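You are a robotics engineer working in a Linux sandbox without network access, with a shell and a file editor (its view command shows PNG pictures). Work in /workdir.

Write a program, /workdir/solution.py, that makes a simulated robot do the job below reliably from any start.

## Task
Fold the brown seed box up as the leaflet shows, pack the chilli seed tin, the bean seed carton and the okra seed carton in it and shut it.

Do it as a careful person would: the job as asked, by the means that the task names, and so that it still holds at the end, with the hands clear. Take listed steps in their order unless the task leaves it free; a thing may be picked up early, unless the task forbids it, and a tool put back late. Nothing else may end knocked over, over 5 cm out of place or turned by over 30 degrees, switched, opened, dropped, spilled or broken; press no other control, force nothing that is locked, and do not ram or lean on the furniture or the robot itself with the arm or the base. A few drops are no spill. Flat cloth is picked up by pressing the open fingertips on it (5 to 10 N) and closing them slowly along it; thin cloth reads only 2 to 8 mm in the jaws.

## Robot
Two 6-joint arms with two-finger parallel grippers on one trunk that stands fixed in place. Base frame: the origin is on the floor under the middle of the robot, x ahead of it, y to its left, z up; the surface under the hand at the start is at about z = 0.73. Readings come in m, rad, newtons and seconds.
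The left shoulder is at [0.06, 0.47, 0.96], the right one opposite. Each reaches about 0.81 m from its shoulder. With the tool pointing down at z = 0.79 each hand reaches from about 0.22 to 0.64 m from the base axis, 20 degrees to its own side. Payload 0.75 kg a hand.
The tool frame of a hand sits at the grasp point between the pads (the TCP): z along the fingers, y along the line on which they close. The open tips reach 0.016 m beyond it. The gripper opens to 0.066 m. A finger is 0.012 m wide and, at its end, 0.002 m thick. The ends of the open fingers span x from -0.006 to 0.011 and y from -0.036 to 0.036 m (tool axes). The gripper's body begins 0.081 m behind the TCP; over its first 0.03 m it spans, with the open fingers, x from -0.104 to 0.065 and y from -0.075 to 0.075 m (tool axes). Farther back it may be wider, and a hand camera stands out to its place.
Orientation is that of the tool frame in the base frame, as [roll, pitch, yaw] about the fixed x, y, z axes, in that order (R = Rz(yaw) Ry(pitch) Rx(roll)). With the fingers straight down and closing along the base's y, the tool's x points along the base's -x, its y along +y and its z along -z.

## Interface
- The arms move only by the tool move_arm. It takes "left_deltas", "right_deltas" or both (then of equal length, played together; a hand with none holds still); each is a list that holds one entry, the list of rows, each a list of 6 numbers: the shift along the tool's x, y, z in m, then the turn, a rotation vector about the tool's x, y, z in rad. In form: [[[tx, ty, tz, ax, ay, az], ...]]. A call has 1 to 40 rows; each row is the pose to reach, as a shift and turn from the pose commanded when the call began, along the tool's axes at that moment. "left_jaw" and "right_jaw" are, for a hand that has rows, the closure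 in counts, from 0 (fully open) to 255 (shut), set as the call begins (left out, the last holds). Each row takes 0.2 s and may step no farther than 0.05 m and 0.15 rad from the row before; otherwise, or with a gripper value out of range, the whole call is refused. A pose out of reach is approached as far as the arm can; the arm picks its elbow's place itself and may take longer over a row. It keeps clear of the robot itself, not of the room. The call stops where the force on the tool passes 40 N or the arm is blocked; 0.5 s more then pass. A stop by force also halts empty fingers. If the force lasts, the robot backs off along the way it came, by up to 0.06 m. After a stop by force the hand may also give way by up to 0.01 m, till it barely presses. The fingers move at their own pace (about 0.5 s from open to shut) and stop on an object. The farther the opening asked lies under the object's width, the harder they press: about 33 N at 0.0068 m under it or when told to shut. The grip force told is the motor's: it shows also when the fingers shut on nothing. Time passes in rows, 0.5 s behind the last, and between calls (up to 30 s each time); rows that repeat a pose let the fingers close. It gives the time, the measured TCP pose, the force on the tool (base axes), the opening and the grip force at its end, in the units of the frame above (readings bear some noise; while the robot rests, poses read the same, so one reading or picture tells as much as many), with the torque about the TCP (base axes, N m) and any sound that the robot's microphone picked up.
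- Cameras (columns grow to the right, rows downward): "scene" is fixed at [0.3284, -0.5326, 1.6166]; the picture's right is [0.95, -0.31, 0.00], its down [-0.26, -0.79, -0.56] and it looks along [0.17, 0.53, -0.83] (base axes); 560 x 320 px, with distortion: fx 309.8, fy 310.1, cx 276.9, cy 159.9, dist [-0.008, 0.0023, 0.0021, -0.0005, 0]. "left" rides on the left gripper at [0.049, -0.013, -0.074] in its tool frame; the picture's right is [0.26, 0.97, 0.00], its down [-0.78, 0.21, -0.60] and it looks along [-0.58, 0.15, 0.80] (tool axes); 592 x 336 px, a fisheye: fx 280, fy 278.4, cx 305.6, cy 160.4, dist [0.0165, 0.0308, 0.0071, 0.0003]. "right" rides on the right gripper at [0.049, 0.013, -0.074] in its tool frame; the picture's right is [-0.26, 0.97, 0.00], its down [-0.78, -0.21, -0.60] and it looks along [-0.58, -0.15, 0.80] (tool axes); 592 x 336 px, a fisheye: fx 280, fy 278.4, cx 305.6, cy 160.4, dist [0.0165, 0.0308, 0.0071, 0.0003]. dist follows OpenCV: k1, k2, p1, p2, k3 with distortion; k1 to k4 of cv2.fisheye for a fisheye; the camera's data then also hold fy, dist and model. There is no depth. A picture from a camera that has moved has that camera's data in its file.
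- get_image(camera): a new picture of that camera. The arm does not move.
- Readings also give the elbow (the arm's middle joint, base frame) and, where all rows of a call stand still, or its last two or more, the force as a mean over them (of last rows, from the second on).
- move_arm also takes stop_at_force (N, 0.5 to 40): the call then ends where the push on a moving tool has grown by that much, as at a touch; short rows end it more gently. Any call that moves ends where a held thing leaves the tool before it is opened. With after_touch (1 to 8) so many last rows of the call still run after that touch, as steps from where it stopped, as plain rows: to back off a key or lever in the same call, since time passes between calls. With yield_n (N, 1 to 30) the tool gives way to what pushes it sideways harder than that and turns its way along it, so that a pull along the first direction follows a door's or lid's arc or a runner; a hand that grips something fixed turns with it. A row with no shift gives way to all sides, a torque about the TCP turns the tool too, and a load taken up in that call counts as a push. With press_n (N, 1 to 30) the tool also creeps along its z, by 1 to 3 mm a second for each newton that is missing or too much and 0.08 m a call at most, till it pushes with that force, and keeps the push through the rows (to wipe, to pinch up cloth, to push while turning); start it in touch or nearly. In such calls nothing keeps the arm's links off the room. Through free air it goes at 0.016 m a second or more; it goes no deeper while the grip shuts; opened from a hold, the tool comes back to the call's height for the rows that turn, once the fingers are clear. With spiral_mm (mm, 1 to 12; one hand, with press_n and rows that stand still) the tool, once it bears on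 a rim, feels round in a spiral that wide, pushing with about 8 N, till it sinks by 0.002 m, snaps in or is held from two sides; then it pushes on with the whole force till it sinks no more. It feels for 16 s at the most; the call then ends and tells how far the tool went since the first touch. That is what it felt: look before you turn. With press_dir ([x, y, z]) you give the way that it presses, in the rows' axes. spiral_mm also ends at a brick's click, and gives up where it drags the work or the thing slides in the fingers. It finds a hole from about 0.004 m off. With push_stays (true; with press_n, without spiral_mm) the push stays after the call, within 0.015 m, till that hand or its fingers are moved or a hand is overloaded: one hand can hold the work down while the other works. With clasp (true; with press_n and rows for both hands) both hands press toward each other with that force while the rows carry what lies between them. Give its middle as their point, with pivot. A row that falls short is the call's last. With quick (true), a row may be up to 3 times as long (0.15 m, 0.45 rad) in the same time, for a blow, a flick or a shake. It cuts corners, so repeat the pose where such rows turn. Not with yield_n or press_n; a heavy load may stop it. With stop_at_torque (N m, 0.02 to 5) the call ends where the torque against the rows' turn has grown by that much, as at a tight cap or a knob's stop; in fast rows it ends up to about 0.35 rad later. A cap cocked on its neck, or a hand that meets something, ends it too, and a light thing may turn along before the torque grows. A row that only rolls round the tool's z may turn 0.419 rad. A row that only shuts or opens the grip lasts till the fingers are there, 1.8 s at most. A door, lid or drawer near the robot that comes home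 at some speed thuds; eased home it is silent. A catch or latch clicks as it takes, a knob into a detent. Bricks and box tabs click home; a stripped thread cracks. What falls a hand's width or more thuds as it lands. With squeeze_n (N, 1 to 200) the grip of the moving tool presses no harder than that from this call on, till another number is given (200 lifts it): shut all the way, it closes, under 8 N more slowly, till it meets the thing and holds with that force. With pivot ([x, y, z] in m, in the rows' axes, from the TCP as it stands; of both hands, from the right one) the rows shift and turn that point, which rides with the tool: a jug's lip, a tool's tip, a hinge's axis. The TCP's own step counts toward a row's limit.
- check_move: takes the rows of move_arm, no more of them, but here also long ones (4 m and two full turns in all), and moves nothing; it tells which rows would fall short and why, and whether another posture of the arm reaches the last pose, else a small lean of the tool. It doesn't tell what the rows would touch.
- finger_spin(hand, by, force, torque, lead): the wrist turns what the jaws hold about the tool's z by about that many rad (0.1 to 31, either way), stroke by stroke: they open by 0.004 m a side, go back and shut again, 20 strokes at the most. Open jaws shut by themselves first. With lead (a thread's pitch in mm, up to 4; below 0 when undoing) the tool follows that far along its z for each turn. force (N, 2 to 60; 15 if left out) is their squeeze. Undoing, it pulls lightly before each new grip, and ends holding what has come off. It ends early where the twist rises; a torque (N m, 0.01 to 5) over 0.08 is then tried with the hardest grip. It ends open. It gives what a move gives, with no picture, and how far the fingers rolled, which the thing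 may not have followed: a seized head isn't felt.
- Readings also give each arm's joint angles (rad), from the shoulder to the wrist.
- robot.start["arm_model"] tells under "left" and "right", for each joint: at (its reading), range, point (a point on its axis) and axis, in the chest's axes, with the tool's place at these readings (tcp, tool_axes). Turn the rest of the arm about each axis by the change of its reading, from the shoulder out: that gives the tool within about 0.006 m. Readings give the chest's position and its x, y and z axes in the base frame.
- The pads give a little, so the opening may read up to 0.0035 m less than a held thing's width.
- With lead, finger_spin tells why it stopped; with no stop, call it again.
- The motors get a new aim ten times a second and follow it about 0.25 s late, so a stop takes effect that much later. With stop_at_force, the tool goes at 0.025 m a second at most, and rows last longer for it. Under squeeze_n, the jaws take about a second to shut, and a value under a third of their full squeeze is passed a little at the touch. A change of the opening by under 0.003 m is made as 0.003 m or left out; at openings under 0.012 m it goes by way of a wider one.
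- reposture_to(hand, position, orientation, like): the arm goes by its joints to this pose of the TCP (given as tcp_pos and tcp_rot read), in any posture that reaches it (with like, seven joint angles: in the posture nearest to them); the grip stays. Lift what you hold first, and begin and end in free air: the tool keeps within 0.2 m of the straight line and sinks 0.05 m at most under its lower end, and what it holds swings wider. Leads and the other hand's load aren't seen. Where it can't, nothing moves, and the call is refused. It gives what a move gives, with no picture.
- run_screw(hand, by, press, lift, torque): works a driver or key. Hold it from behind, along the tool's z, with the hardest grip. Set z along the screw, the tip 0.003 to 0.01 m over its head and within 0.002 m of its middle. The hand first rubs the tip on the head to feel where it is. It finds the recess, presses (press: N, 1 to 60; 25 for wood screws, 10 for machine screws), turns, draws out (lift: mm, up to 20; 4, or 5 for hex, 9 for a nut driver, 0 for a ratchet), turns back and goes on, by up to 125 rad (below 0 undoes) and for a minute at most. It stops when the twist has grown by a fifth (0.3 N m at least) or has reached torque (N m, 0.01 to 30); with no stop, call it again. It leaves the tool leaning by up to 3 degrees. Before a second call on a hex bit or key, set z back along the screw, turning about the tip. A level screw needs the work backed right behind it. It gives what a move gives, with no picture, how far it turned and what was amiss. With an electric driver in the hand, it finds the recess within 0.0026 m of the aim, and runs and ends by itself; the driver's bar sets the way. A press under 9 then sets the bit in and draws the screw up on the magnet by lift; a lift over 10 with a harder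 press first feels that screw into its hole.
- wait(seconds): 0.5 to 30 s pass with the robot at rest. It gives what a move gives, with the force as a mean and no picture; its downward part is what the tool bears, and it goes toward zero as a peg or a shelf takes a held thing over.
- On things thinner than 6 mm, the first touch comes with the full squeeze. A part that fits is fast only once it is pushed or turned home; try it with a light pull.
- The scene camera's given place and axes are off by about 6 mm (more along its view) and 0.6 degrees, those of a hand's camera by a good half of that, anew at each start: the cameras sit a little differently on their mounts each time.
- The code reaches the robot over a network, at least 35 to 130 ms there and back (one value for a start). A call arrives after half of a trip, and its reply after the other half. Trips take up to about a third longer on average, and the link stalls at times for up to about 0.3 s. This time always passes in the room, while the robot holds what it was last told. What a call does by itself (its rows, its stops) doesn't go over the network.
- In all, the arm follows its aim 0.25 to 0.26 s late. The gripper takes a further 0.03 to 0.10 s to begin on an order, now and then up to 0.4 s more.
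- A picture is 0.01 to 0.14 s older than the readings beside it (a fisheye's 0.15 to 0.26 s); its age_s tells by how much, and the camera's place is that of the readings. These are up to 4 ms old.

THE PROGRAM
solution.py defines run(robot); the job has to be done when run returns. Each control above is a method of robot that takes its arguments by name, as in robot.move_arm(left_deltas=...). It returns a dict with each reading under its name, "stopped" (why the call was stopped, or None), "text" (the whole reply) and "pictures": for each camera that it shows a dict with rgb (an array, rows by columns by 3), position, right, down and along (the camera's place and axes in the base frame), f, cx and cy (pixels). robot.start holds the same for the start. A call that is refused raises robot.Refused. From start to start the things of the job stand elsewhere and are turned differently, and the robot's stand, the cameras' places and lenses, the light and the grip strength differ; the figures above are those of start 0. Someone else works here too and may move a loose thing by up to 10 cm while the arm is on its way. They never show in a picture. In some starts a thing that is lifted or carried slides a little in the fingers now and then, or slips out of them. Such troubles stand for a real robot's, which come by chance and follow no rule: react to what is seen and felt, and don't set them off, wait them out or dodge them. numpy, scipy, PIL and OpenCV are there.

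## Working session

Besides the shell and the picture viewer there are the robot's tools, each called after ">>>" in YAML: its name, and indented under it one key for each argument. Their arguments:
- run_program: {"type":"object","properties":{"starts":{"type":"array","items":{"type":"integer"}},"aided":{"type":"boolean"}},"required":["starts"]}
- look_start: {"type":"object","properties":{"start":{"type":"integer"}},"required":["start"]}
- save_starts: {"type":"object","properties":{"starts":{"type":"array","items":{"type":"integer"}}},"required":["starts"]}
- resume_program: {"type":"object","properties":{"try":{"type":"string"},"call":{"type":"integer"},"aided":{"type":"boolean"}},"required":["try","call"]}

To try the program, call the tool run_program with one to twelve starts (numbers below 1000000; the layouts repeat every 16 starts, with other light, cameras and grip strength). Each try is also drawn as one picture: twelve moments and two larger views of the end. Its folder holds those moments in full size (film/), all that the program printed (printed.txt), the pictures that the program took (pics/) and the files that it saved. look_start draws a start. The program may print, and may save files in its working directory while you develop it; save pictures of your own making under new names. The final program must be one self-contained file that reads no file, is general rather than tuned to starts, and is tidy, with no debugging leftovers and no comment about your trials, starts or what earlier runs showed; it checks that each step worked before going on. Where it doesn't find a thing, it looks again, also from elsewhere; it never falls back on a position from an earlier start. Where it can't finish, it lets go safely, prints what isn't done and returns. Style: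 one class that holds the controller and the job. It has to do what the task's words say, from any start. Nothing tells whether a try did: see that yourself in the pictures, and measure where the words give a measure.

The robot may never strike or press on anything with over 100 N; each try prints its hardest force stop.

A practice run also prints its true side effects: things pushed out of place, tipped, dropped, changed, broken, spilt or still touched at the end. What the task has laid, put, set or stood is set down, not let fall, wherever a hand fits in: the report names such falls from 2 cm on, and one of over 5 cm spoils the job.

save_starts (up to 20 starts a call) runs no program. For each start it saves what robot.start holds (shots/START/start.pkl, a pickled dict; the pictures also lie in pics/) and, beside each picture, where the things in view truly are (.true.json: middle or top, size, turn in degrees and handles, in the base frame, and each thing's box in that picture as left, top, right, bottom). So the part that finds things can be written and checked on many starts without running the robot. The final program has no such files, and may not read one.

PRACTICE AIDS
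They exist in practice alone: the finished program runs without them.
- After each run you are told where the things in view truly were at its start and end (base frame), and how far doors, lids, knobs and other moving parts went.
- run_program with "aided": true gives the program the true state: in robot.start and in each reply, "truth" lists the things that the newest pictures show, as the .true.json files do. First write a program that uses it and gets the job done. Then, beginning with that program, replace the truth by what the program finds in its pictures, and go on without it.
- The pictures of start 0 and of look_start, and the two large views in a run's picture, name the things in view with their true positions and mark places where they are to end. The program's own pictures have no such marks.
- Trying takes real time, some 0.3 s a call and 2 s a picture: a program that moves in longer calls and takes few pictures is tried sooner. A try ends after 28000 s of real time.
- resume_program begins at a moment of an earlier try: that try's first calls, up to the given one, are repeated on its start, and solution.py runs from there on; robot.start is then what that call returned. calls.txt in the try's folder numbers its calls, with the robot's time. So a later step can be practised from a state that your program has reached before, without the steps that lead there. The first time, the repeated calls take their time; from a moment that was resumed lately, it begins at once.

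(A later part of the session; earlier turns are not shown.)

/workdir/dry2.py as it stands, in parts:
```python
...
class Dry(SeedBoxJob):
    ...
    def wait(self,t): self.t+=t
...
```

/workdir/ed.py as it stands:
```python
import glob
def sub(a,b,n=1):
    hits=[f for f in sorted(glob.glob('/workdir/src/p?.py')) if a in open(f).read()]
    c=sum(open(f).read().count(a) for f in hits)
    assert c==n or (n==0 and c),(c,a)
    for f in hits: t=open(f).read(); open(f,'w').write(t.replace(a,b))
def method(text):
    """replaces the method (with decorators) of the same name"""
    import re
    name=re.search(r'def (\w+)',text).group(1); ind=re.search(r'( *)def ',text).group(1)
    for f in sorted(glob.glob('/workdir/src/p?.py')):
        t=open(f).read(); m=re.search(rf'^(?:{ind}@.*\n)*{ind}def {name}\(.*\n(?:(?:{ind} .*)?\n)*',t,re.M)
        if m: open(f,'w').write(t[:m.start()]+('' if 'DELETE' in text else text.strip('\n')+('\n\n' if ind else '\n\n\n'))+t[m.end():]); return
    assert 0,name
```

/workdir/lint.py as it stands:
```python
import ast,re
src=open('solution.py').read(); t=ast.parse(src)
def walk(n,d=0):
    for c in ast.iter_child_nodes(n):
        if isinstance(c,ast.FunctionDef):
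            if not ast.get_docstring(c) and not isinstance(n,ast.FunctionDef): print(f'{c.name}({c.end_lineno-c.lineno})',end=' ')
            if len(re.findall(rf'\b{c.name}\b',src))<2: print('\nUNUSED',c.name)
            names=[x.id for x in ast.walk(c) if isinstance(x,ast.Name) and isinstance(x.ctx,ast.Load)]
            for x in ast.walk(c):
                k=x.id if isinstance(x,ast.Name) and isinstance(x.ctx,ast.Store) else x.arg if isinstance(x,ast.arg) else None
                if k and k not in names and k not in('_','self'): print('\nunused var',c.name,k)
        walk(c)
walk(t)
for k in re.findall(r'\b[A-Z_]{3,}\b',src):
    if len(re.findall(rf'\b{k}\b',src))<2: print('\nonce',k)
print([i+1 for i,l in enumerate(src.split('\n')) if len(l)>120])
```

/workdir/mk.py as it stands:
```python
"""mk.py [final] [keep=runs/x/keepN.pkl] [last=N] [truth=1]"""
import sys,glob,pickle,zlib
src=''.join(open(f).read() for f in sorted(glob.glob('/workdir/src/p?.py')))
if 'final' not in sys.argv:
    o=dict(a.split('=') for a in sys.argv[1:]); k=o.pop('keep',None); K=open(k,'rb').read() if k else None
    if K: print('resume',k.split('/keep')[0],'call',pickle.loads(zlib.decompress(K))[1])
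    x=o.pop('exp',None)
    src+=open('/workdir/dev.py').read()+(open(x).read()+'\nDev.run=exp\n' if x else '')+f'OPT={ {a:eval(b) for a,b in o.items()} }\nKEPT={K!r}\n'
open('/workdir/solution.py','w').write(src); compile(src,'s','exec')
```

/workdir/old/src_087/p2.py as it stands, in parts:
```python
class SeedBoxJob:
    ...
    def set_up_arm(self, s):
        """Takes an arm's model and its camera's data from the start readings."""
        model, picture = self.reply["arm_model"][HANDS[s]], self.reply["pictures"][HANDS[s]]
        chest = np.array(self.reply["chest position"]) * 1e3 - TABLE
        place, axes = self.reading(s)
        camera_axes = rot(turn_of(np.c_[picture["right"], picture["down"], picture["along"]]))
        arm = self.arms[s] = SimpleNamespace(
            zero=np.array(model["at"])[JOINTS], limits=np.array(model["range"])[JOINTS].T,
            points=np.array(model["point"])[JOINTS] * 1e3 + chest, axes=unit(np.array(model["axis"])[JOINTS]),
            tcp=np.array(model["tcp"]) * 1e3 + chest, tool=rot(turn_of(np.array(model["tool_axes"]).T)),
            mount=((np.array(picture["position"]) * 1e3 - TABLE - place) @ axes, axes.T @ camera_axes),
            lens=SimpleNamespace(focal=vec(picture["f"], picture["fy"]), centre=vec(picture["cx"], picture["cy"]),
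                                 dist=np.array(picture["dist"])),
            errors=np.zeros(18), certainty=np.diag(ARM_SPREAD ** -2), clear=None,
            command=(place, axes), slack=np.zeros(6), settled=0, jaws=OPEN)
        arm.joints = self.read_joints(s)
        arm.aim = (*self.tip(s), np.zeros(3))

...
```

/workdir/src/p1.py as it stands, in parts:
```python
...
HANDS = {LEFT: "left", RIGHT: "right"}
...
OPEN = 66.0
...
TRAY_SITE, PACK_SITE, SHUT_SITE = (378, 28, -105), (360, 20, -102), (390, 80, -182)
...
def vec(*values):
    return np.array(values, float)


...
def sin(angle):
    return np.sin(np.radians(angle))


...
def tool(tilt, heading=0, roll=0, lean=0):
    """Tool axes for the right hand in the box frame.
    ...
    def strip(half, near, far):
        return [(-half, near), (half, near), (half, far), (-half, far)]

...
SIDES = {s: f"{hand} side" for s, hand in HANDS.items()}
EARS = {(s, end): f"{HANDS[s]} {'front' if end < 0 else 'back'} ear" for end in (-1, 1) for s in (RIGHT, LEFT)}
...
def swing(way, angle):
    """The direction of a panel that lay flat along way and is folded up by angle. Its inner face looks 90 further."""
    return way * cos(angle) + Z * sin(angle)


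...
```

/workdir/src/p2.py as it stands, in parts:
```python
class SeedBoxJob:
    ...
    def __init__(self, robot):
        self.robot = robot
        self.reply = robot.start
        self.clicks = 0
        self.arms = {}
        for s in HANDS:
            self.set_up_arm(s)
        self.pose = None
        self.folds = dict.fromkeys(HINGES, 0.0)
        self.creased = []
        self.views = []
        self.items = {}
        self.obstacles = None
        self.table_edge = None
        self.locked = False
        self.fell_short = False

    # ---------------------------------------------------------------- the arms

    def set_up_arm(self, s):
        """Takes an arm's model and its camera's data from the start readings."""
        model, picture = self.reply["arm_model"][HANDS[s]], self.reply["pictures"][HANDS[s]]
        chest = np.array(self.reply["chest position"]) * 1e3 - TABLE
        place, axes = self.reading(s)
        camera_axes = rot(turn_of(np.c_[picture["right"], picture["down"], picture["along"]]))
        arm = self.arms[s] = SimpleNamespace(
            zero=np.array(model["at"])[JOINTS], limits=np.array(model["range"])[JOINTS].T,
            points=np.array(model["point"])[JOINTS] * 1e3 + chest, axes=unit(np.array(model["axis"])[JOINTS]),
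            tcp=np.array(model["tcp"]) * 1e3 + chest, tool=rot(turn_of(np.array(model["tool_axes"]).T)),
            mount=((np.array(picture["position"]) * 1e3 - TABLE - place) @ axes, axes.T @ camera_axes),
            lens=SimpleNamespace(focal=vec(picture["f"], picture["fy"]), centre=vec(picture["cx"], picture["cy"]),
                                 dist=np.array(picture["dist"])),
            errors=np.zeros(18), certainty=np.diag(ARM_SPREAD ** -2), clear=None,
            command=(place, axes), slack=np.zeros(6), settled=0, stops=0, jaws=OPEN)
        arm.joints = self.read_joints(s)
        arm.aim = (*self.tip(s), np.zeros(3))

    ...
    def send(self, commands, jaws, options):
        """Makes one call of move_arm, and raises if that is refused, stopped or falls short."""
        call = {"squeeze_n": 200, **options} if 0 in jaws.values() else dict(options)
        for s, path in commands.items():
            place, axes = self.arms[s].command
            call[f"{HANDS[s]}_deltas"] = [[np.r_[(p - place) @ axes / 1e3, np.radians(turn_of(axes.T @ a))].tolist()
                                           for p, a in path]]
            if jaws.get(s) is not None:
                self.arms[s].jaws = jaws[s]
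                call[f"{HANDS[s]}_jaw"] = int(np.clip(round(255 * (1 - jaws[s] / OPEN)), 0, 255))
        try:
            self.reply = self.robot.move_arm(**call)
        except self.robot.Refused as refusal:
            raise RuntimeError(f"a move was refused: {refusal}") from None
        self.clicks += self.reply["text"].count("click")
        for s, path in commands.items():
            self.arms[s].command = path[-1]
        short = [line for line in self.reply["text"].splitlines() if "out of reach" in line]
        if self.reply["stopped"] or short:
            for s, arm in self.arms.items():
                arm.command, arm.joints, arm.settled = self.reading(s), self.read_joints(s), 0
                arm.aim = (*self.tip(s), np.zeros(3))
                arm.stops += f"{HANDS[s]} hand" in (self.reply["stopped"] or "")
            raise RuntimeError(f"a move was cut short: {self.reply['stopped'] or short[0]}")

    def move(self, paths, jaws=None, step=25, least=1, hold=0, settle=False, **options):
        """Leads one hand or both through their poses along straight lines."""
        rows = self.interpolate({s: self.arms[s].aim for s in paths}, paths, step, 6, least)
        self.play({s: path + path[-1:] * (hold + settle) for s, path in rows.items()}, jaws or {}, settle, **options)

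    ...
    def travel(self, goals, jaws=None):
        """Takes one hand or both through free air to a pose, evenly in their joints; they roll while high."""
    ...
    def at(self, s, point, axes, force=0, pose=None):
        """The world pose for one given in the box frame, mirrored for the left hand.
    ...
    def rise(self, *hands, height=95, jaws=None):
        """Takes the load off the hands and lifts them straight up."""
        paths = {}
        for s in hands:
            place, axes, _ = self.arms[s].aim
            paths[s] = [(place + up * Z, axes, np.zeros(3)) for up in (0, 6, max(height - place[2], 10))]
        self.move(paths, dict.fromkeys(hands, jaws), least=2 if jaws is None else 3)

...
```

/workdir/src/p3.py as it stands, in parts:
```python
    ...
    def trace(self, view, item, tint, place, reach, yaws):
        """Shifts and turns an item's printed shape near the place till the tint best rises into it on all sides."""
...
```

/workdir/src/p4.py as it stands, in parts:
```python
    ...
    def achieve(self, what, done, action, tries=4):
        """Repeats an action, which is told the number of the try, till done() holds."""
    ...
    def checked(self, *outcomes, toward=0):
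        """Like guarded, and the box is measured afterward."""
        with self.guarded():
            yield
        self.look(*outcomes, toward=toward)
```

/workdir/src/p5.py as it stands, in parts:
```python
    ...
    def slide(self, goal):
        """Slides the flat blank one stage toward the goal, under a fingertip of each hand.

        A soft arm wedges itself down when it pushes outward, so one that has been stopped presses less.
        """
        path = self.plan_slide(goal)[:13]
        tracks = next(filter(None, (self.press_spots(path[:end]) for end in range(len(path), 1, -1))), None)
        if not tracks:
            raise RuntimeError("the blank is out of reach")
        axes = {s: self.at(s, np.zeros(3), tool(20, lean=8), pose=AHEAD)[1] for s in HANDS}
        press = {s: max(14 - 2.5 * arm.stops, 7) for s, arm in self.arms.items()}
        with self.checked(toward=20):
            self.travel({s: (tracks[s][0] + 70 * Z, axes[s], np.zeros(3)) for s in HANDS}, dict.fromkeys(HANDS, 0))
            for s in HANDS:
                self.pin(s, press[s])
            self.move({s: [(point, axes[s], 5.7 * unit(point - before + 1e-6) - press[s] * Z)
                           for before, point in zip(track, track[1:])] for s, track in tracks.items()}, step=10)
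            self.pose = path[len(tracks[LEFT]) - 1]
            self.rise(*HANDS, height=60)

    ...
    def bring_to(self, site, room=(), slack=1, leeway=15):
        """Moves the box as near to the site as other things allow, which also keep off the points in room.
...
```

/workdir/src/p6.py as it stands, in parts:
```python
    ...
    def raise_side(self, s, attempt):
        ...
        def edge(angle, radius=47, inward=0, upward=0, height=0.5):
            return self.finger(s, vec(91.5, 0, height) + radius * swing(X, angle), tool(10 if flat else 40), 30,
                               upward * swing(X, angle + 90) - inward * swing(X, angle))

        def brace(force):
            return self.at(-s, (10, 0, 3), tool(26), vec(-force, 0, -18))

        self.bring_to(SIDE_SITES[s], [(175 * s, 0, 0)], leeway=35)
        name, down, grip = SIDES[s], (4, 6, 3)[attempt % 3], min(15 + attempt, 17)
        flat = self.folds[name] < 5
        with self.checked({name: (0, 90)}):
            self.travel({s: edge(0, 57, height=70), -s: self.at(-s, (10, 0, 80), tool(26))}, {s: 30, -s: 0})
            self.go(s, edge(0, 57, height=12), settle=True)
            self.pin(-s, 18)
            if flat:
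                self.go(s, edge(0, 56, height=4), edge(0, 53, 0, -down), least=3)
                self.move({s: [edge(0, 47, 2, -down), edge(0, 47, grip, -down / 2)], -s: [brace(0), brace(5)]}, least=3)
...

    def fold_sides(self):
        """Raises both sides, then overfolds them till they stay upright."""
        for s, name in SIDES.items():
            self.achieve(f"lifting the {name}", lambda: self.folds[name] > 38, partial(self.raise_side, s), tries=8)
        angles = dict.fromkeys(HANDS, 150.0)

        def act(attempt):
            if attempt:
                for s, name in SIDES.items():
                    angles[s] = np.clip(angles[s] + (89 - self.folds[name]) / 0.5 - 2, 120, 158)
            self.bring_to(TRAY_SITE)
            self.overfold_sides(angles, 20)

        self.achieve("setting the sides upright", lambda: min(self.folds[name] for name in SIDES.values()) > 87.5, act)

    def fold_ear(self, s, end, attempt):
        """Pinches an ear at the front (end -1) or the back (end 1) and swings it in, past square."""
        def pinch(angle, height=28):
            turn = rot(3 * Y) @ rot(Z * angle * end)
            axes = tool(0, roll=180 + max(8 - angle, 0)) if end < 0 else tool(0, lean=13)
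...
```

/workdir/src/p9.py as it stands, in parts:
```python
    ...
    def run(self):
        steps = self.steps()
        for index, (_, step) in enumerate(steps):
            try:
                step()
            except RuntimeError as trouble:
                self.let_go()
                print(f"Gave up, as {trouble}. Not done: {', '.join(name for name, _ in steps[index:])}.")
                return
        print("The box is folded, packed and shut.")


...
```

```bash
cd /workdir && sed -n 118,135p runs/093_start24008/calls.txt | tr '\n' ';'; echo; python3 - <<'E'
import glob,re,numpy as np
# largest readings per action over the logged tries
M={}
for f in sorted(glob.glob('runs/0[7-9]*/trace.txt')):
    best={}
    for l in open(f):
        for h,p,e,F in re.findall(r'\| ([lr]) (\S+) e (\S+) F (\S+)',l):
            k=(l.split()[1],h); best[k]=max(best.get(k,0),np.linalg.norm(eval(F)))
    for k,v in best.items(): M.setdefault(k,[]).append(v)
for k,v in sorted(M.items(),key=lambda x:-np.percentile(x[1],90)):
    if max(v)>24: print(k,len(v),np.percentile(v,[0,50,90,100]).round())
for f in sorted(glob.glob('runs/0[7-9]*/trace.txt'))[::2]:
    L=[l for l in open(f) if 'overfold_sides' in l]
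    if len(L)>2: print(f[5:17],L[2][20:170].strip())
E
python3 mk.py last=2
```

```text
118 244.8 s move_arm;119 245.0 s get_image;120 245.1 s get_image;121 250.0 s move_arm;122 251.5 s move_arm;123 256.1 s move_arm;124 259.0 s move_arm;125 263.6 s move_arm;126 263.8 s get_image;127 263.9 s get_image;128 269.5 s move_arm;129 270.9 s move_arm;130 275.3 s move_arm;131 278.2 s move_arm;132 282.9 s move_arm;133 283.1 s get_image;134 283.2 s get_image;135 288.8 s move_arm;
('overfold_sides', 'r') 22 [29. 33. 35. 37.]
('sab', 'r') 4 [16. 26. 35. 37.]
('overfold_sides', 'l') 22 [27. 31. 34. 35.]
('slide', 'l') 23 [14. 27. 32. 33.]
('raise_side', 'r') 22 [23. 28. 31. 33.]
('raise_side', 'l') 22 [21. 27. 30. 33.]
('slide', 'r') 23 [24. 26. 29. 33.]
('float_lid', 'l') 19 [22. 26. 29. 29.]
('sab', 'l') 4 [15. 19. 27. 30.]
('pin', 'r') 24 [14. 22. 26. 28.]
('close_lid', 'r') 28 [12. 16. 26. 39.]
('pin', 'l') 24 [19. 23. 26. 28.]
('fold_ear', 'l') 22 [18. 21. 24. 24.]
('fold_flap', 'l') 19 [19. 21. 23. 25.]
('fold_wing', 'r') 19 [15. 18. 23. 25.]
('photograph', 'r') 34 [16. 18. 21. 29.]
('fold_wing', 'l') 19 [16. 19. 21. 24.]
('raise_front', 'l') 22 [13. 15. 20. 25.]
('close_lid', 'l') 28 [ 5. 13. 16. 29.]
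('rise', 'l') 30 [ 6.  9.  9. 34.]
072_start320 | l -65,-0,24 e -3,-0,2 F -15,-13,19 w0 | r 65,1,24 e 2,1,3 F 24,-6,21 w0 | box 0,3,1 t0 ls=140 lfe=-4 lbe=-4 rs=140 rfe=-5 rbe=-5
072_start327 | l -65,-2,23 e -2,-2,1 F -18,-17,19 w0 | r 64,1,25 e 2,1,3 F 23,-5,20 w0 | box 2,1,1 t0 ls=140 lfe=-5 lbe=-5 rs=141 rfe=-6 rbe=-6
075_start321 | l -66,-0,23 e -3,-0,1 F -19,-17,19 w0 | r 66,-0,24 e 3,-0,2 F 29,-8,20 w0 | box 2,-2,-0 t0 ls=140 lfe=-5 lbe=-5 rs=141 rfe=-6 rbe=-6
075_start324 | l -65,-1,24 e -3,-1,2 F -15,-13,18 w0 | r 64,1,25 e 2,1,3 F 26,-8,20 w0 | box -2,6,0 t0 ls=140 lfe=-4 lbe=-4 rs=140 rfe=-5 rbe=-5
076_start323 | l -66,-1,25 e -4,-1,3 F -18,-16,20 w0 | r 64,0,24 e 2,0,2 F 23,-6,19 w0 | box -2,7,-0 t0 ls=141 lfe=-6 lbe=-6 rs=140 rfe=-5 rbe=-5
076_start328 | l -65,-1,23 e -2,-1,1 F -16,-14,19 w0 | r 64,1,26 e 1,1,4 F 26,-8,22 w0 | box 4,7,-0 t0 ls=140 lfe=-4 lbe=-4 rs=141 rfe=-5 rbe=-5
076_start331 | l -66,-1,24 e -3,-1,3 F -19,-17,20 w0 | r 65,1,23 e 2,1,2 F 25,-7,20 w0 | box -0,3,1 t0 ls=140 lfe=-5 lbe=-5 rs=140 rfe=-5 rbe=-5
086_start338 | l -65,-0,24 e -2,-0,2 F -20,-20,21 w0 | r 65,0,23 e 3,0,2 F 29,-8,22 w0 | box -2,-4,3 t0 ls=141 lfe=-5 lbe=-5 rs=141 rfe=-5 rbe=-5
086_start343 | l -65,-1,23 e -3,-1,1 F -19,-19,23 w0 | r 64,1,26 e 2,1,4 F 26,-6,21 w0 | box 5,0,1 t0 ls=141 lfe=-5 lbe=-5 rs=141 rfe=-6 rbe=-6
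091_start326 | l -65,-1,23 e -3,-1,2 F -19,-18,17 w0 | r 63,1,25 e 1,1,4 F 22,-7,18 w0 | box 1,1,1 t0 ls=140 lfe=-5 lbe=-5 rs=140 rfe=-5 rbe=-5
091_start501 | l -65,-2,23 e -3,-2,1 F -17,-21,20 w0 | r 64,2,25 e 1,2,4 F 26,-6,19 w0 | box -1,0,1 t0 ls=140 lfe=-5 lbe=-5 rs=141 rfe=-5 rbe=-5
```

>>> run_program:
  starts: [24008]
  aided: true

```text
start 24008: the program ran to its end; ended at 287 s after 129 calls; force stops 0; side effects: none; picture: runs/094_start24008/film.png
truly, at the start (base frame, m): brown seed box middle [0.361, 0.052, 0.731], turned -176.0 degrees; chilli seed tin middle [0.417, 0.306, 0.74], turned -98.0 degrees; brown seed box inside top [0.362, 0.051, 0.733], turned -176.0 degrees; bean seed carton middle [0.369, -0.314, 0.74], turned -72.0 degrees; okra seed carton middle [0.454, -0.296, 0.74], turned -98.0 degrees; brown seed box lid flap middle [0.381, -0.219, 0.731], turned to -0.0 degrees (shut 90.0, open 0.0); brown seed box lid middle [0.375, -0.133, 0.731], turned to -0.0 degrees (shut 90.0, open 0.0); brown seed box front wall middle [0.354, 0.148, 0.731], turned to -0.0 degrees (shut 90.0, open 0.0); brown seed box wall top middle [0.352, 0.175, 0.731], turned to -0.0 degrees (shut 90.0, open 0.0); brown seed box inner wall middle [0.351, 0.202, 0.731], turned to 0.0 degrees (shut 90.0, open 0.0); brown seed box right lid wing middle [0.27, -0.144, 0.731], turned to 0.0 degrees (shut 90.0, open 0.0); brown seed box left lid wing middle [0.48, -0.129, 0.731], turned to 0.0 degrees (shut 90.0, open 0.0); brown seed box right front ear middle [0.239, 0.141, 0.731], turned to -0.0 degrees (shut 90.0, open 0.0); brown seed box back wall middle [0.368, -0.043, 0.731], turned to -0.0 degrees (shut 90.0, open 0.0); brown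 seed box right side middle [0.246, 0.044, 0.731], turned to 0.0 degrees (shut 90.0, open 0.0); brown seed box left front ear middle [0.47, 0.158, 0.731], turned to -0.0 degrees (shut 90.0, open 0.0)
truly, at the end (base frame, m): brown seed box middle [0.385, 0.024, 0.732], turned -105.0 degrees; chilli seed tin middle [0.417, 0.306, 0.74], turned -98.0 degrees; brown seed box inside top [0.387, 0.024, 0.733], turned -105.0 degrees; bean seed carton middle [0.369, -0.314, 0.74], turned -72.0 degrees; okra seed carton middle [0.454, -0.296, 0.74], turned -98.0 degrees; brown seed box right side middle [0.362, -0.064, 0.756], turned to 88.9 degrees (shut 90.0, open 0.0); brown seed box left side middle [0.409, 0.113, 0.756], turned to 88.5 degrees (shut 90.0, open 0.0); brown seed box right back ear middle [0.451, -0.095, 0.755], turned to -14.5 degrees (shut 90.0, open 0.0); brown seed box left front ear middle [0.318, 0.145, 0.755], turned to -12.8 degrees (shut 90.0, open 0.0); brown seed box right front ear middle [0.266, -0.046, 0.755], turned to -14.1 degrees (shut 90.0, open 0.0); brown seed box left back ear middle [0.502, 0.095, 0.755], turned to -13.0 degrees (shut 90.0, open 0.0); brown seed box back wall middle [0.478, -0.001, 0.732], turned to 0.0 degrees (shut 90.0, open 0.0); brown seed box front wall middle [0.293, 0.049, 0.731], turned to -0.0 degrees (shut 90.0, open 0.0); brown seed box wall top middle [0.267, 0.056, 0.732], turned to 0.0 degrees (shut 90.0, open 0.0); brown seed box right lid wing middle [0.541, -0.126, 0.732], turned to 0.3 degrees (shut 90.0, open 0.0); brown seed box left lid wing middle [0.595, 0.077, 0.732], turned to 0.1 degrees (shut 90.0, open 0.0)
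truly, parts that move: brown seed box lid flap turns from 90 (shut) to 0 (open) degrees: -0 at the start, -0 to 0.1 on the way, 0.1 at the end; brown seed box lid turns from 90 (shut) to 0 (open) degrees: -0 at the start, -0 to 0.2 on the way, 0.2 at the end; brown seed box front wall turns from 90 (shut) to 0 (open) degrees: -0 at the start, -0 to 0.3 on the way, -0 at the end; brown seed box wall top turns from 90 (shut) to 0 (open) degrees: -0 at the start, -0 to -0 on the way, 0 at the end; brown seed box inner wall turns from 90 (shut) to 0 (open) degrees: 0 at the start, 0 to 0 on the way, -0 at the end; brown seed box right lid wing turns from 90 (shut) to 0 (open) degrees: 0 at the start, 0 to 0.3 on the way, 0.3 at the end; brown seed box left lid wing turns from 90 (shut) to 0 (open) degrees: 0 at the start, 0 to 0.1 on the way, 0.1 at the end; brown seed box right front ear turns from 90 (shut) to 0 (open) degrees: -0 at the start, -30.4 to 0.1 on the way, -14.1 at the end
```

```bash
cd /workdir && grep overfold runs/094_start24008/trace.txt | cut -c1-175; grep raise_side runs/094_start24008/trace.txt | cut -c1-130 | awk 'NR<=9'; grep -h "^  look.*ls=8[0-9].*rs=8[0-9].*lfe=\|^  look.*ls=[89][0-9].*lfe=-.*rs=[89]" runs/0[7-9]*/out.txt | sed 's/.*\(ls=[^ ]*\).*\(rs=[^ ]*\).*/\1 \2/' | tr '\n' ';'
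```

```text
#121 overfold_sides | l -141,2,81 e 1,2,1 F -0,3,4 w0 | r 142,1,82 e 0,1,2 F -13,6,-4 w0 | box 2,6,-0 t0 
#122 overfold_sides | l -144,2,23 e -1,2,0 F 1,1,5 w0 | r 145,1,24 e 2,1,2 F -1,1,5 w0 | box 2,6,-0 t0 
#123 overfold_sides | l -65,-1,25 e -2,-1,3 F -15,-17,18 w0 | r 63,1,25 e 1,1,3 F 28,-6,21 w0 | box 3,5,-0 t0 ls=140 lfe=-4 lbe=-4 rs=141 rfe=-5 rbe=-5
#125 overfold_sides | l -114,-1,31 e -1,-1,-0 F 4,7,0 w0 | r 112,-0,30 e -1,-0,-2 F -12,7,-7 w0 | box 3,5,-0 t0 ls=88 lfe=-13 lbe=-13 rs=89 rfe=-14 rbe=-14
#57 raise_side | l -134,-0,74 e -0,-0,1 F -3,-14,2 w30 | r 11,-1,81 e 1,-1,1 F 17,-6,2 w0 | box 2,6,-0 t0 
#58 raise_side | l -134,1,14 e 0,1,-0 F 1,0,5 w30 | box 2,6,-0 t0 
#61 raise_side | l -131,0,2 e -1,0,-1 F -6,-15,8 w30 | box 2,6,-0 t0 
#62 raise_side | l -122,-1,2 e 2,-1,-1 F -20,-15,7 w33 | r 12,-1,2 e 2,-1,-1 F -7,4,20 w0 | box 2,6,-0 t0 
#63 raise_side | l -113,1,30 e 1,1,-2 F -14,1,-4 w32 | box 3,7,-0 t0 ls=36
#65 raise_side | l -132,-0,28 e 2,-0,-0 F 4,15,-6 w30 | r 12,-1,2 e 2,-1,-1 F 1,-1,17 w0 | box 3,7,-1 t0 ls=16
#70 raise_side | l -137,0,80 e 0,0,1 F -0,3,5 w30 | r 10,-2,81 e 0,-2,1 F 15,-4,2 w0 | box 2,7,-1 t0 
#71 raise_side | l -137,-1,23 e -0,-1,1 F -1,-11,6 w30 | box 2,7,-1 t0 
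#74 raise_side | l -121,0,13 e 1,0,-1 F -2,-11,5 w30 | box 2,6,-1 t0 
ls=88(89) rs=88(89);ls=89(90) rs=87(88);ls=88(89) rs=88(89);ls=89(89) rs=88(89);ls=88(88) rs=88(89);ls=88(89) rs=88(89);ls=89(89) rs=88(89);ls=89(89) rs=88(89);ls=89(90) rs=88(88);ls=89(89) rs=88(89);ls=89(89) rs=89(89);ls=88(88) rs=89(89);ls=89(90) rs=88(88);ls=88(89) rs=88(89);ls=89(90) rs=89(90);ls=88(89) rs=88(89);ls=89(90) rs=88(89);ls=88(89) rs=89(89);ls=88(89) rs=88(88);ls=88(89) rs=88(88);ls=88(89) rs=89(89);ls=89(89) rs=88(89);ls=88(88) rs=88(89);
```

```bash
cd /workdir && python3 - <<'E'
from ed import *
sub("settled=0, stops=0, jaws=OPEN)","settled=0, jaws=OPEN)")
sub("        self.fell_short = False\n\n","        self.fell_short = False\n        self.stops = dict.fromkeys(HANDS, 0)\n\n")
sub("arm.stops += f","self.stops[s] += f")
sub("press = {s: max(14 - 2.5 * arm.stops, 7) for s, arm in self.arms.items()}","press = {s: max(14 - 2.5 * self.stops[s], 7) for s in HANDS}")
sub("""        for index, (_, step) in enumerate(steps):
""","""        for index, (_, step) in enumerate(steps):
            self.stops = dict.fromkeys(HANDS, 0)
""")
sub("min(15 + attempt, 17)","min(15 + attempt, 17 - 3 * bool(self.stops[s]))")
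method('''
    def overfold_sides(self, angles):
        """Presses both sides in against each other, so far past upright that they spring back to it."""
        def push(s, angle, force=0, radius=36):
            point = vec(91.5 + 1.5 * sin(angle), 0, 1.5) + radius * swing(X, angle) - 2.5 * swing(X, angle + 90)
            return self.at(s, point, tool(25), force * swing(X, angle + 90))

        slowing = np.r_[np.linspace(35, 120, 13), np.linspace(124, max(angles.values()), 16)]
        with self.checked({**dict.fromkeys(SIDES.values(), (50, 110)), **dict.fromkeys(EARS.values(), (-36, 10))}):
            self.travel({s: self.at(s, (142, 0, 80), tool(25)) for s in HANDS}, dict.fromkeys(HANDS, 0))
            self.move({s: [push(s, 25, radius=55)] for s in HANDS}, settle=True)
            self.move({s: [push(s, a, np.interp(a, (50, 130, 150), (0, 6, 10))) for a in np.minimum(slowing, angles[s])]
                       for s in HANDS})
            self.wait(20)
            self.move({s: [push(s, a) for a in np.linspace(angles[s] - 10, 60, 9)] for s in HANDS})
            self.folds.update(dict.fromkeys(SIDES.values(), 87))
            self.rise(*HANDS)
''')
method('''
    def fold_sides(self):
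        """Raises both sides, then overfolds them till they stay upright; less far after each stop of an arm."""
        def upright():
            return min(self.folds[name] for name in SIDES.values()) > max(87.5 - 2.5 * sum(self.stops.values()), 83)

        def act(attempt):
            stops = sum(self.stops.values())
            for s, name in SIDES.items():
                further = angles[s] + 2 * (88 - self.folds[name])
                angles[s] = np.clip(further if attempt and not stops else 150 - 6 * stops, 125, 158)
            self.bring_to(TRAY_SITE)
            self.overfold_sides(angles)

        for s, name in SIDES.items():
            self.achieve(f"lifting the {name}", lambda: self.folds[name] > 38, partial(self.raise_side, s), tries=8)
        angles = dict.fromkeys(HANDS, 150.0)
        self.achieve("setting the sides upright", upright, act, tries=6)
''')
E
cat > x_ov.py <<'E'
def exp(self):
    for a in (138,144,150):
        self.bring_to(TRAY_SITE) if a>138 else None
        if a==138:
            for s, name in SIDES.items():
                self.achieve(name, lambda: self.folds[name] > 38, partial(self.raise_side, s), tries=8)
            self.bring_to(TRAY_SITE)
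        self.overfold_sides(dict.fromkeys(HANDS,a))
_e=exp
def exp(self):
    self.stops=dict.fromkeys(HANDS,0); _e(self)
E
python3 mk.py final; python3 lint.py | tail -1; python3 mk.py keep=runs/094_start24008/keep2.pkl exp=x_ov.py
```

```text
[]
resume runs/094_start24008 call 56
```

>>> resume_program:
  try: "094_start24008"
  call: 56
  aided: true

```text
start 24008: the program ran to its end; ended at 375 s after 92 calls; force stops 0; side effects: none; picture: runs/095_start24008/film.png
truly, at the start (base frame, m): brown seed box middle [0.361, 0.052, 0.731], turned -176.0 degrees; chilli seed tin middle [0.417, 0.306, 0.74], turned -98.0 degrees; brown seed box inside top [0.362, 0.051, 0.733], turned -176.0 degrees; bean seed carton middle [0.369, -0.314, 0.74], turned -72.0 degrees; okra seed carton middle [0.454, -0.296, 0.74], turned -98.0 degrees; brown seed box lid flap middle [0.381, -0.219, 0.731], turned to -0.0 degrees (shut 90.0, open 0.0); brown seed box lid middle [0.375, -0.133, 0.731], turned to -0.0 degrees (shut 90.0, open 0.0); brown seed box front wall middle [0.354, 0.148, 0.731], turned to -0.0 degrees (shut 90.0, open 0.0); brown seed box wall top middle [0.352, 0.175, 0.731], turned to -0.0 degrees (shut 90.0, open 0.0); brown seed box inner wall middle [0.351, 0.202, 0.731], turned to 0.0 degrees (shut 90.0, open 0.0); brown seed box right lid wing middle [0.27, -0.144, 0.731], turned to 0.0 degrees (shut 90.0, open 0.0); brown seed box left lid wing middle [0.48, -0.129, 0.731], turned to 0.0 degrees (shut 90.0, open 0.0); brown seed box right front ear middle [0.239, 0.141, 0.731], turned to -0.0 degrees (shut 90.0, open 0.0); brown seed box back wall middle [0.368, -0.043, 0.731], turned to -0.0 degrees (shut 90.0,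 open 0.0); brown seed box right side middle [0.246, 0.044, 0.731], turned to 0.0 degrees (shut 90.0, open 0.0); brown seed box left front ear middle [0.47, 0.158, 0.731], turned to -0.0 degrees (shut 90.0, open 0.0)
truly, at the end (base frame, m): brown seed box middle [0.385, 0.022, 0.732], turned -105.0 degrees; chilli seed tin middle [0.417, 0.306, 0.74], turned -98.0 degrees; brown seed box inside top [0.386, 0.021, 0.733], turned -105.0 degrees; bean seed carton middle [0.369, -0.314, 0.74], turned -72.0 degrees; okra seed carton middle [0.454, -0.296, 0.74], turned -98.0 degrees; brown seed box right side middle [0.362, -0.067, 0.756], turned to 89.5 degrees (shut 90.0, open 0.0); brown seed box left side middle [0.408, 0.111, 0.756], turned to 89.5 degrees (shut 90.0, open 0.0); brown seed box left front ear middle [0.317, 0.143, 0.755], turned to -16.6 degrees (shut 90.0, open 0.0); brown seed box right back ear middle [0.451, -0.098, 0.755], turned to -16.9 degrees (shut 90.0, open 0.0); brown seed box right front ear middle [0.266, -0.051, 0.755], turned to -16.6 degrees (shut 90.0, open 0.0); brown seed box left back ear middle [0.501, 0.094, 0.755], turned to -16.9 degrees (shut 90.0, open 0.0); brown seed box front wall middle [0.292, 0.046, 0.732], turned to 0.0 degrees (shut 90.0, open 0.0); brown seed box back wall middle [0.477, -0.002, 0.732], turned to -0.0 degrees (shut 90.0, open 0.0); brown seed box wall top middle [0.265, 0.053, 0.732], turned to -0.0 degrees (shut 90.0, open 0.0); brown seed box right lid wing middle [0.541, -0.128, 0.732], turned to 0.3 degrees (shut 90.0, open 0.0); brown seed box left lid wing middle [0.594, 0.076, 0.732], turned to 0.1 degrees (shut 90.0, open 0.0)
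truly, parts that move: brown seed box lid flap turns from 90 (shut) to 0 (open) degrees: -0 at the start, -0 to 0.1 on the way, 0.1 at the end; brown seed box lid turns from 90 (shut) to 0 (open) degrees: -0 at the start, -0 to 0.2 on the way, 0.2 at the end; brown seed box front wall turns from 90 (shut) to 0 (open) degrees: -0 at the start, -0 to 0.2 on the way, 0 at the end; brown seed box wall top turns from 90 (shut) to 0 (open) degrees: -0 at the start, -0 to -0 on the way, -0 at the end; brown seed box inner wall turns from 90 (shut) to 0 (open) degrees: 0 at the start, 0 to 0 on the way, -0 at the end; brown seed box right lid wing turns from 90 (shut) to 0 (open) degrees: 0 at the start, 0 to 0.3 on the way, 0.3 at the end; brown seed box left lid wing turns from 90 (shut) to 0 (open) degrees: 0 at the start, 0 to 0.1 on the way, 0.1 at the end; brown seed box right front ear turns from 90 (shut) to 0 (open) degrees: -0 at the start, -35.3 to 0.5 on the way, -16.6 at the end
```

```bash
cd /workdir && d=$(ls -d runs/* | tail -1); tail -5 $d/out.txt | cut -c1-170; grep overfold $d/trace.txt | awk 'NR%4==3||NR%4==0' | cut -c1-175
```

```text
  look5 q0.96 #121 [ 380.    28.2 -104.7] err [-5.   3.2  0.3]
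  look6 q0.97 #130 [ 379.2   27.5 -104.4] err [-5.8  3.5  0.6] ls=83(84) rs=83(84)
  look7 q0.97 #139 [ 379.    26.3 -104.2] err [-5.   3.3 -0.2] ls=86(87) lfe=-8(-8) lbe=-7(-8) rs=86(86) rfe=-8(-8) rbe=-7(-8)
  look8 q0.96 #148 [ 379.8   25.5 -104.2] err [-5.2  3.5  0.8] ls=89(90) lfe=-17(-17) lbe=-16(-17) rs=89(90) rfe=-18(-17) rbe=-16(-17)
END 148 374.8 ls=90 lfe=-17 lbe=-17 rs=90 rfe=-17 rbe=-17
#124 overfold_sides | l -66,-2,26 e 2,-2,-1 F -9,-11,9 w0 | r 66,1,27 e -1,1,-1 F 16,-3,9 w0 | box 3,5,-0 t0 ls=137 lfe=-2 lbe=-2 rs=137 rfe=-2 rbe=-2
#126 overfold_sides | l -113,-1,30 e 0,-1,-1 F 3,5,-0 w0 | r 112,0,30 e -1,0,-2 F -13,5,-7 w0 | box 3,6,-0 t0 ls=84 rs=84
#133 overfold_sides | l -63,-2,25 e 2,-2,1 F -11,-14,13 w0 | r 65,0,25 e -0,0,0 F 19,-7,13 w0 | box 3,6,0 t0 ls=140 lfe=-6 lbe=-6 rs=141 rfe=-7 rbe=-7
#135 overfold_sides | l -113,0,30 e -0,0,-1 F 3,7,-0 w0 | r 113,-1,31 e -0,-1,-1 F -13,6,-7 w0 | box 3,6,0 t0 ls=87 lfe=-8 lbe=-8 rs=86
#142 overfold_sides | l -61,-2,23 e 1,-2,1 F -13,-15,14 w0 | r 63,-1,22 e 1,-1,1 F 18,-6,16 w0 | box 3,5,0 t0 ls=145 lfe=-17 lbe=-17 rs=145 rfe=-17 rbe=-18
#144 overfold_sides | l -113,-1,31 e -1,-1,-0 F 3,7,0 w0 | r 113,-1,31 e -0,-1,-1 F -12,6,-7 w0 | box 3,7,-1 t0 ls=90 rs=90
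```

```bash
cd /workdir && python3 mk.py final && python3 lint.py | tail -1 && cp -r src old/src_096 && python3 -c "print([n%16 for n in (26008,27015,28006,29001,30004,31002,32001,33003,34012,35008,36003,37005)])"
```

```text
[]
[8, 7, 6, 9, 4, 10, 1, 11, 12, 0, 3, 13]
```

>>> run_program:
  starts: [26008,27015,28006,29001,30004,31002,32001,33003,34012,35008,36003,37005]

```text
start 26008: the program ran to its end; ended at 1027 s after 404 calls; force stops 0; side effects: none; picture: runs/096_start26008/film.png
truly, at the start (base frame, m): brown seed box middle [0.361, 0.052, 0.731], turned -176.0 degrees; chilli seed tin middle [0.417, 0.306, 0.74], turned -98.0 degrees; brown seed box inside top [0.362, 0.051, 0.733], turned -176.0 degrees; bean seed carton middle [0.369, -0.314, 0.74], turned -72.0 degrees; okra seed carton middle [0.454, -0.296, 0.74], turned -98.0 degrees; brown seed box front wall middle [0.354, 0.148, 0.731], turned to -0.0 degrees (shut 90.0, open 0.0); brown seed box wall top middle [0.352, 0.175, 0.731], turned to -0.0 degrees (shut 90.0, open 0.0); brown seed box right lid wing middle [0.27, -0.144, 0.731], turned to 0.0 degrees (shut 90.0, open 0.0); brown seed box lid middle [0.375, -0.133, 0.731], turned to -0.0 degrees (shut 90.0, open 0.0); brown seed box inner wall middle [0.351, 0.202, 0.731], turned to 0.0 degrees (shut 90.0, open 0.0); brown seed box lid flap middle [0.381, -0.219, 0.731], turned to -0.0 degrees (shut 90.0, open 0.0); brown seed box right front ear middle [0.239, 0.141, 0.731], turned to -0.0 degrees (shut 90.0, open 0.0); brown seed box back wall middle [0.368, -0.043, 0.731], turned to -0.0 degrees (shut 90.0, open 0.0); brown seed box right back ear middle [0.253, -0.051, 0.731], turned to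 0.0 degrees (shut 90.0, open 0.0); brown seed box right side middle [0.246, 0.044, 0.731], turned to 0.0 degrees (shut 90.0, open 0.0); brown seed box left front ear middle [0.47, 0.158, 0.731], turned to -0.0 degrees (shut 90.0, open 0.0)
truly, at the end (base frame, m): brown seed box wall top middle [0.401, 0.147, 0.78], turned to 79.4 degrees (shut 90.0, open 0.0); brown seed box front wall middle [0.401, 0.15, 0.756], turned to 89.5 degrees (shut 90.0, open 0.0); brown seed box inner wall middle [0.401, 0.143, 0.757], turned to 99.6 degrees (shut 90.0, open 0.0); brown seed box back wall middle [0.397, 0.006, 0.756], turned to 87.5 degrees (shut 90.0, open 0.0); brown seed box lid flap middle [0.401, 0.138, 0.756], turned to 85.4 degrees (shut 90.0, open 0.0); brown seed box lid middle [0.399, 0.071, 0.777], turned to 94.3 degrees (shut 90.0, open 0.0); brown seed box left side middle [0.491, 0.076, 0.756], turned to 89.9 degrees (shut 90.0, open 0.0); brown seed box right side middle [0.307, 0.08, 0.756], turned to 89.7 degrees (shut 90.0, open 0.0); box leaflet middle [0.823, 0.134, 0.867], turned -79.0 degrees
truly, parts that move: brown seed box front wall turns from 90 (shut) to 0 (open) degrees: -0 at the start, -0 to 90 on the way, 89.5 at the end; brown seed box wall top turns from 90 (shut) to 0 (open) degrees: -0 at the start, -0 to 96.5 on the way, 79.4 at the end; brown seed box right lid wing turns from 90 (shut) to 0 (open) degrees: 0 at the start, 0 to 168.5 on the way, 95.9 at the end; brown seed box lid turns from 90 (shut) to 0 (open) degrees: -0 at the start, -0 to 94.3 on the way, 94.3 at the end; brown seed box inner wall turns from 90 (shut) to 0 (open) degrees: 0 at the start, 0 to 109.8 on the way, 99.6 at the end; brown seed box lid flap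 turns from 90 (shut) to 0 (open) degrees: -0 at the start, -0 to 115.3 on the way, 85.4 at the end; brown seed box right front ear turns from 90 (shut) to 0 (open) degrees: -0 at the start, -30.3 to 148.5 on the way, 89.6 at the end; brown seed box back wall turns from 90 (shut) to 0 (open) degrees: -0 at the start, -2.7 to 90.5 on the way, 87.5 at the end
The box is folded, packed and shut.

start 27015: the program ran to its end; ended at 1015 s after 402 calls; force stops 0; side effects: none; picture: runs/096_start27015/film.png
truly, at the start (base frame, m): brown seed box middle [0.357, 0.065, 0.731], turned -161.0 degrees; chilli seed tin middle [0.34, 0.349, 0.74], turned -95.0 degrees; brown seed box inside top [0.357, 0.064, 0.733], turned -161.0 degrees; bean seed carton middle [0.326, -0.299, 0.74], turned -108.0 degrees; okra seed carton middle [0.411, -0.292, 0.74], turned -90.0 degrees; brown seed box right lid wing middle [0.319, -0.148, 0.731], turned to 0.0 degrees (shut 90.0, open 0.0); brown seed box lid flap middle [0.446, -0.192, 0.731], turned to -0.0 degrees (shut 90.0, open 0.0); brown seed box front wall middle [0.325, 0.156, 0.731], turned to -0.0 degrees (shut 90.0, open 0.0); brown seed box lid middle [0.417, -0.111, 0.731], turned to -0.0 degrees (shut 90.0, open 0.0); brown seed box wall top middle [0.316, 0.182, 0.731], turned to -0.0 degrees (shut 90.0, open 0.0); brown seed box right side middle [0.247, 0.027, 0.731], turned to 0.0 degrees (shut 90.0, open 0.0); brown seed box back wall middle [0.388, -0.025, 0.731], turned to -0.0 degrees (shut 90.0, open 0.0); brown seed box inner wall middle [0.308, 0.207, 0.731], turned to 0.0 degrees (shut 90.0, open 0.0); brown seed box left side middle [0.466, 0.103, 0.731], turned to 0.0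 degrees (shut 90.0, open 0.0); brown seed box right front ear middle [0.216, 0.12, 0.731], turned to -0.0 degrees (shut 90.0, open 0.0); brown seed box left front ear middle [0.434, 0.195, 0.731], turned to -0.0 degrees (shut 90.0, open 0.0)
truly, at the end (base frame, m): brown seed box wall top middle [0.392, 0.147, 0.78], turned to 81.5 degrees (shut 90.0, open 0.0); brown seed box back wall middle [0.39, 0.006, 0.756], turned to 87.5 degrees (shut 90.0, open 0.0); brown seed box front wall middle [0.392, 0.151, 0.756], turned to 89.5 degrees (shut 90.0, open 0.0); brown seed box inner wall middle [0.392, 0.144, 0.757], turned to 97.6 degrees (shut 90.0, open 0.0); brown seed box lid flap middle [0.392, 0.139, 0.755], turned to 85.3 degrees (shut 90.0, open 0.0); brown seed box lid middle [0.391, 0.072, 0.777], turned to 94.4 degrees (shut 90.0, open 0.0); brown seed box right lid wing middle [0.306, 0.075, 0.759], turned to 95.0 degrees (shut 90.0, open 0.0); brown seed box left side middle [0.483, 0.078, 0.756], turned to 89.9 degrees (shut 90.0, open 0.0); brown seed box right side middle [0.299, 0.08, 0.756], turned to 89.8 degrees (shut 90.0, open 0.0); box leaflet middle [0.783, 0.139, 0.867], turned -103.0 degrees
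truly, parts that move: brown seed box right lid wing turns from 90 (shut) to 0 (open) degrees: 0 at the start, 0 to 164.8 on the way, 95 at the end; brown seed box lid flap turns from 90 (shut) to 0 (open) degrees: -0 at the start, -0 to 117.5 on the way, 85.3 at the end; brown seed box front wall turns from 90 (shut) to 0 (open) degrees: -0 at the start, -0 to 90 on the way, 89.5 at the end; brown seed box lid turns from 90 (shut) to 0 (open) degrees: -0 at the start, -0.3 to 94.4 on the way, 94.4 at the end; brown seed box wall top turns from 90 (shut) to 0 (open) degrees: -0 at the start, -0 to 97.7 on the way, 81.5 at the end; brown seed box right side turns from 90 (shut) to 0 (open) degrees: 0 at the start, 0 to 149.5 on the way, 89.8 at the end; brown seed box back wall turns from 90 (shut) to 0 (open) degrees: -0 at the start, -2.7 to 90.5 on the way, 87.5 at the end; brown seed box inner wall turns from 90 (shut) to 0 (open) degrees: 0 at the start, 0 to 109.9 on the way, 97.6 at the end
The box is folded, packed and shut.

start 28006: the program ran to its end; ended at 1014 s after 401 calls; force stops 0; side effects: none; picture: runs/096_start28006/film.png
truly, at the start (base frame, m): brown seed box middle [0.451, 0.059, 0.731], turned -164.0 degrees; chilli seed tin middle [0.521, 0.326, 0.74], turned -115.0 degrees; brown seed box inside top [0.452, 0.057, 0.733], turned -164.0 degrees; bean seed carton middle [0.461, -0.313, 0.74], turned -104.0 degrees; okra seed carton middle [0.557, -0.276, 0.74], turned -87.0 degrees; brown seed box right lid wing middle [0.404, -0.152, 0.731], turned to 0.0 degrees (shut 90.0, open 0.0); brown seed box right front ear middle [0.313, 0.12, 0.731], turned to -0.0 degrees (shut 90.0, open 0.0); brown seed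 box right back ear middle [0.368, -0.065, 0.731], turned to 0.0 degrees (shut 90.0, open 0.0); brown seed box right side middle [0.341, 0.026, 0.731], turned to 0.0 degrees (shut 90.0, open 0.0); brown seed box front wall middle [0.425, 0.151, 0.731], turned to -0.0 degrees (shut 90.0, open 0.0); brown seed box lid middle [0.504, -0.12, 0.731], turned to -0.0 degrees (shut 90.0, open 0.0); brown seed box wall top middle [0.417, 0.177, 0.731], turned to -0.0 degrees (shut 90.0, open 0.0); brown seed box lid flap middle [0.528, -0.202, 0.731], turned to -0.0 degrees (shut 90.0, open 0.0); brown seed box inner wall middle [0.409, 0.203, 0.731], turned to 0.0 degrees (shut 90.0, open 0.0); brown seed box back wall middle [0.478, -0.033, 0.731], turned to -0.0 degrees (shut 90.0, open 0.0); brown seed box left front ear middle [0.535, 0.185, 0.731], turned to -0.0 degrees (shut 90.0, open 0.0)
truly, at the end (base frame, m): brown seed box wall top middle [0.392, 0.153, 0.78], turned to 80.1 degrees (shut 90.0, open 0.0); brown seed box front wall middle [0.392, 0.156, 0.756], turned to 89.5 degrees (shut 90.0, open 0.0); brown seed box inner wall middle [0.392, 0.149, 0.757], turned to 98.9 degrees (shut 90.0, open 0.0); brown seed box back wall middle [0.388, 0.012, 0.756], turned to 87.5 degrees (shut 90.0, open 0.0); brown seed box lid flap middle [0.392, 0.144, 0.755], turned to 85.3 degrees (shut 90.0, open 0.0); brown seed box lid middle [0.39, 0.077, 0.777], turned to 94.4 degrees (shut 90.0, open 0.0); brown seed box left side middle [0.482, 0.081, 0.756], turned to 89.9 degrees (shut 90.0, open 0.0); brown seed box right side middle [0.298, 0.087, 0.756], turned to 89.7 degrees (shut 90.0, open 0.0)
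truly, parts that move: brown seed box right lid wing turns from 90 (shut) to 0 (open) degrees: 0 at the start, 0 to 167.8 on the way, 96.9 at the end; brown seed box right front ear turns from 90 (shut) to 0 (open) degrees: -0 at the start, -31 to 148.3 on the way, 89.6 at the end; brown seed box right back ear turns from 90 (shut) to 0 (open) degrees: 0 at the start, -31.6 to 146.8 on the way, 89.4 at the end; brown seed box right side turns from 90 (shut) to 0 (open) degrees: 0 at the start, 0 to 149 on the way, 89.7 at the end; brown seed box front wall turns from 90 (shut) to 0 (open) degrees: -0 at the start, -0 to 90.3 on the way, 89.5 at the end; brown seed box lid turns from 90 (shut) to 0 (open) degrees: -0 at the start, -0 to 94.4 on the way, 94.4 at the end; brown seed box wall top turns from 90 (shut) to 0 (open) degrees: -0 at the start, -0.1 to 97.1 on the way, 80.1 at the end; brown seed box lid flap turns from 90 (shut) to 0 (open) degrees: -0 at the start, -0 to 107.7 on the way, 85.3 at the end
The box is folded, packed and shut.

start 29001: the program ran to its end; ended at 1031 s after 414 calls; force stops 0; side effects: none; picture: runs/096_start29001/film.png
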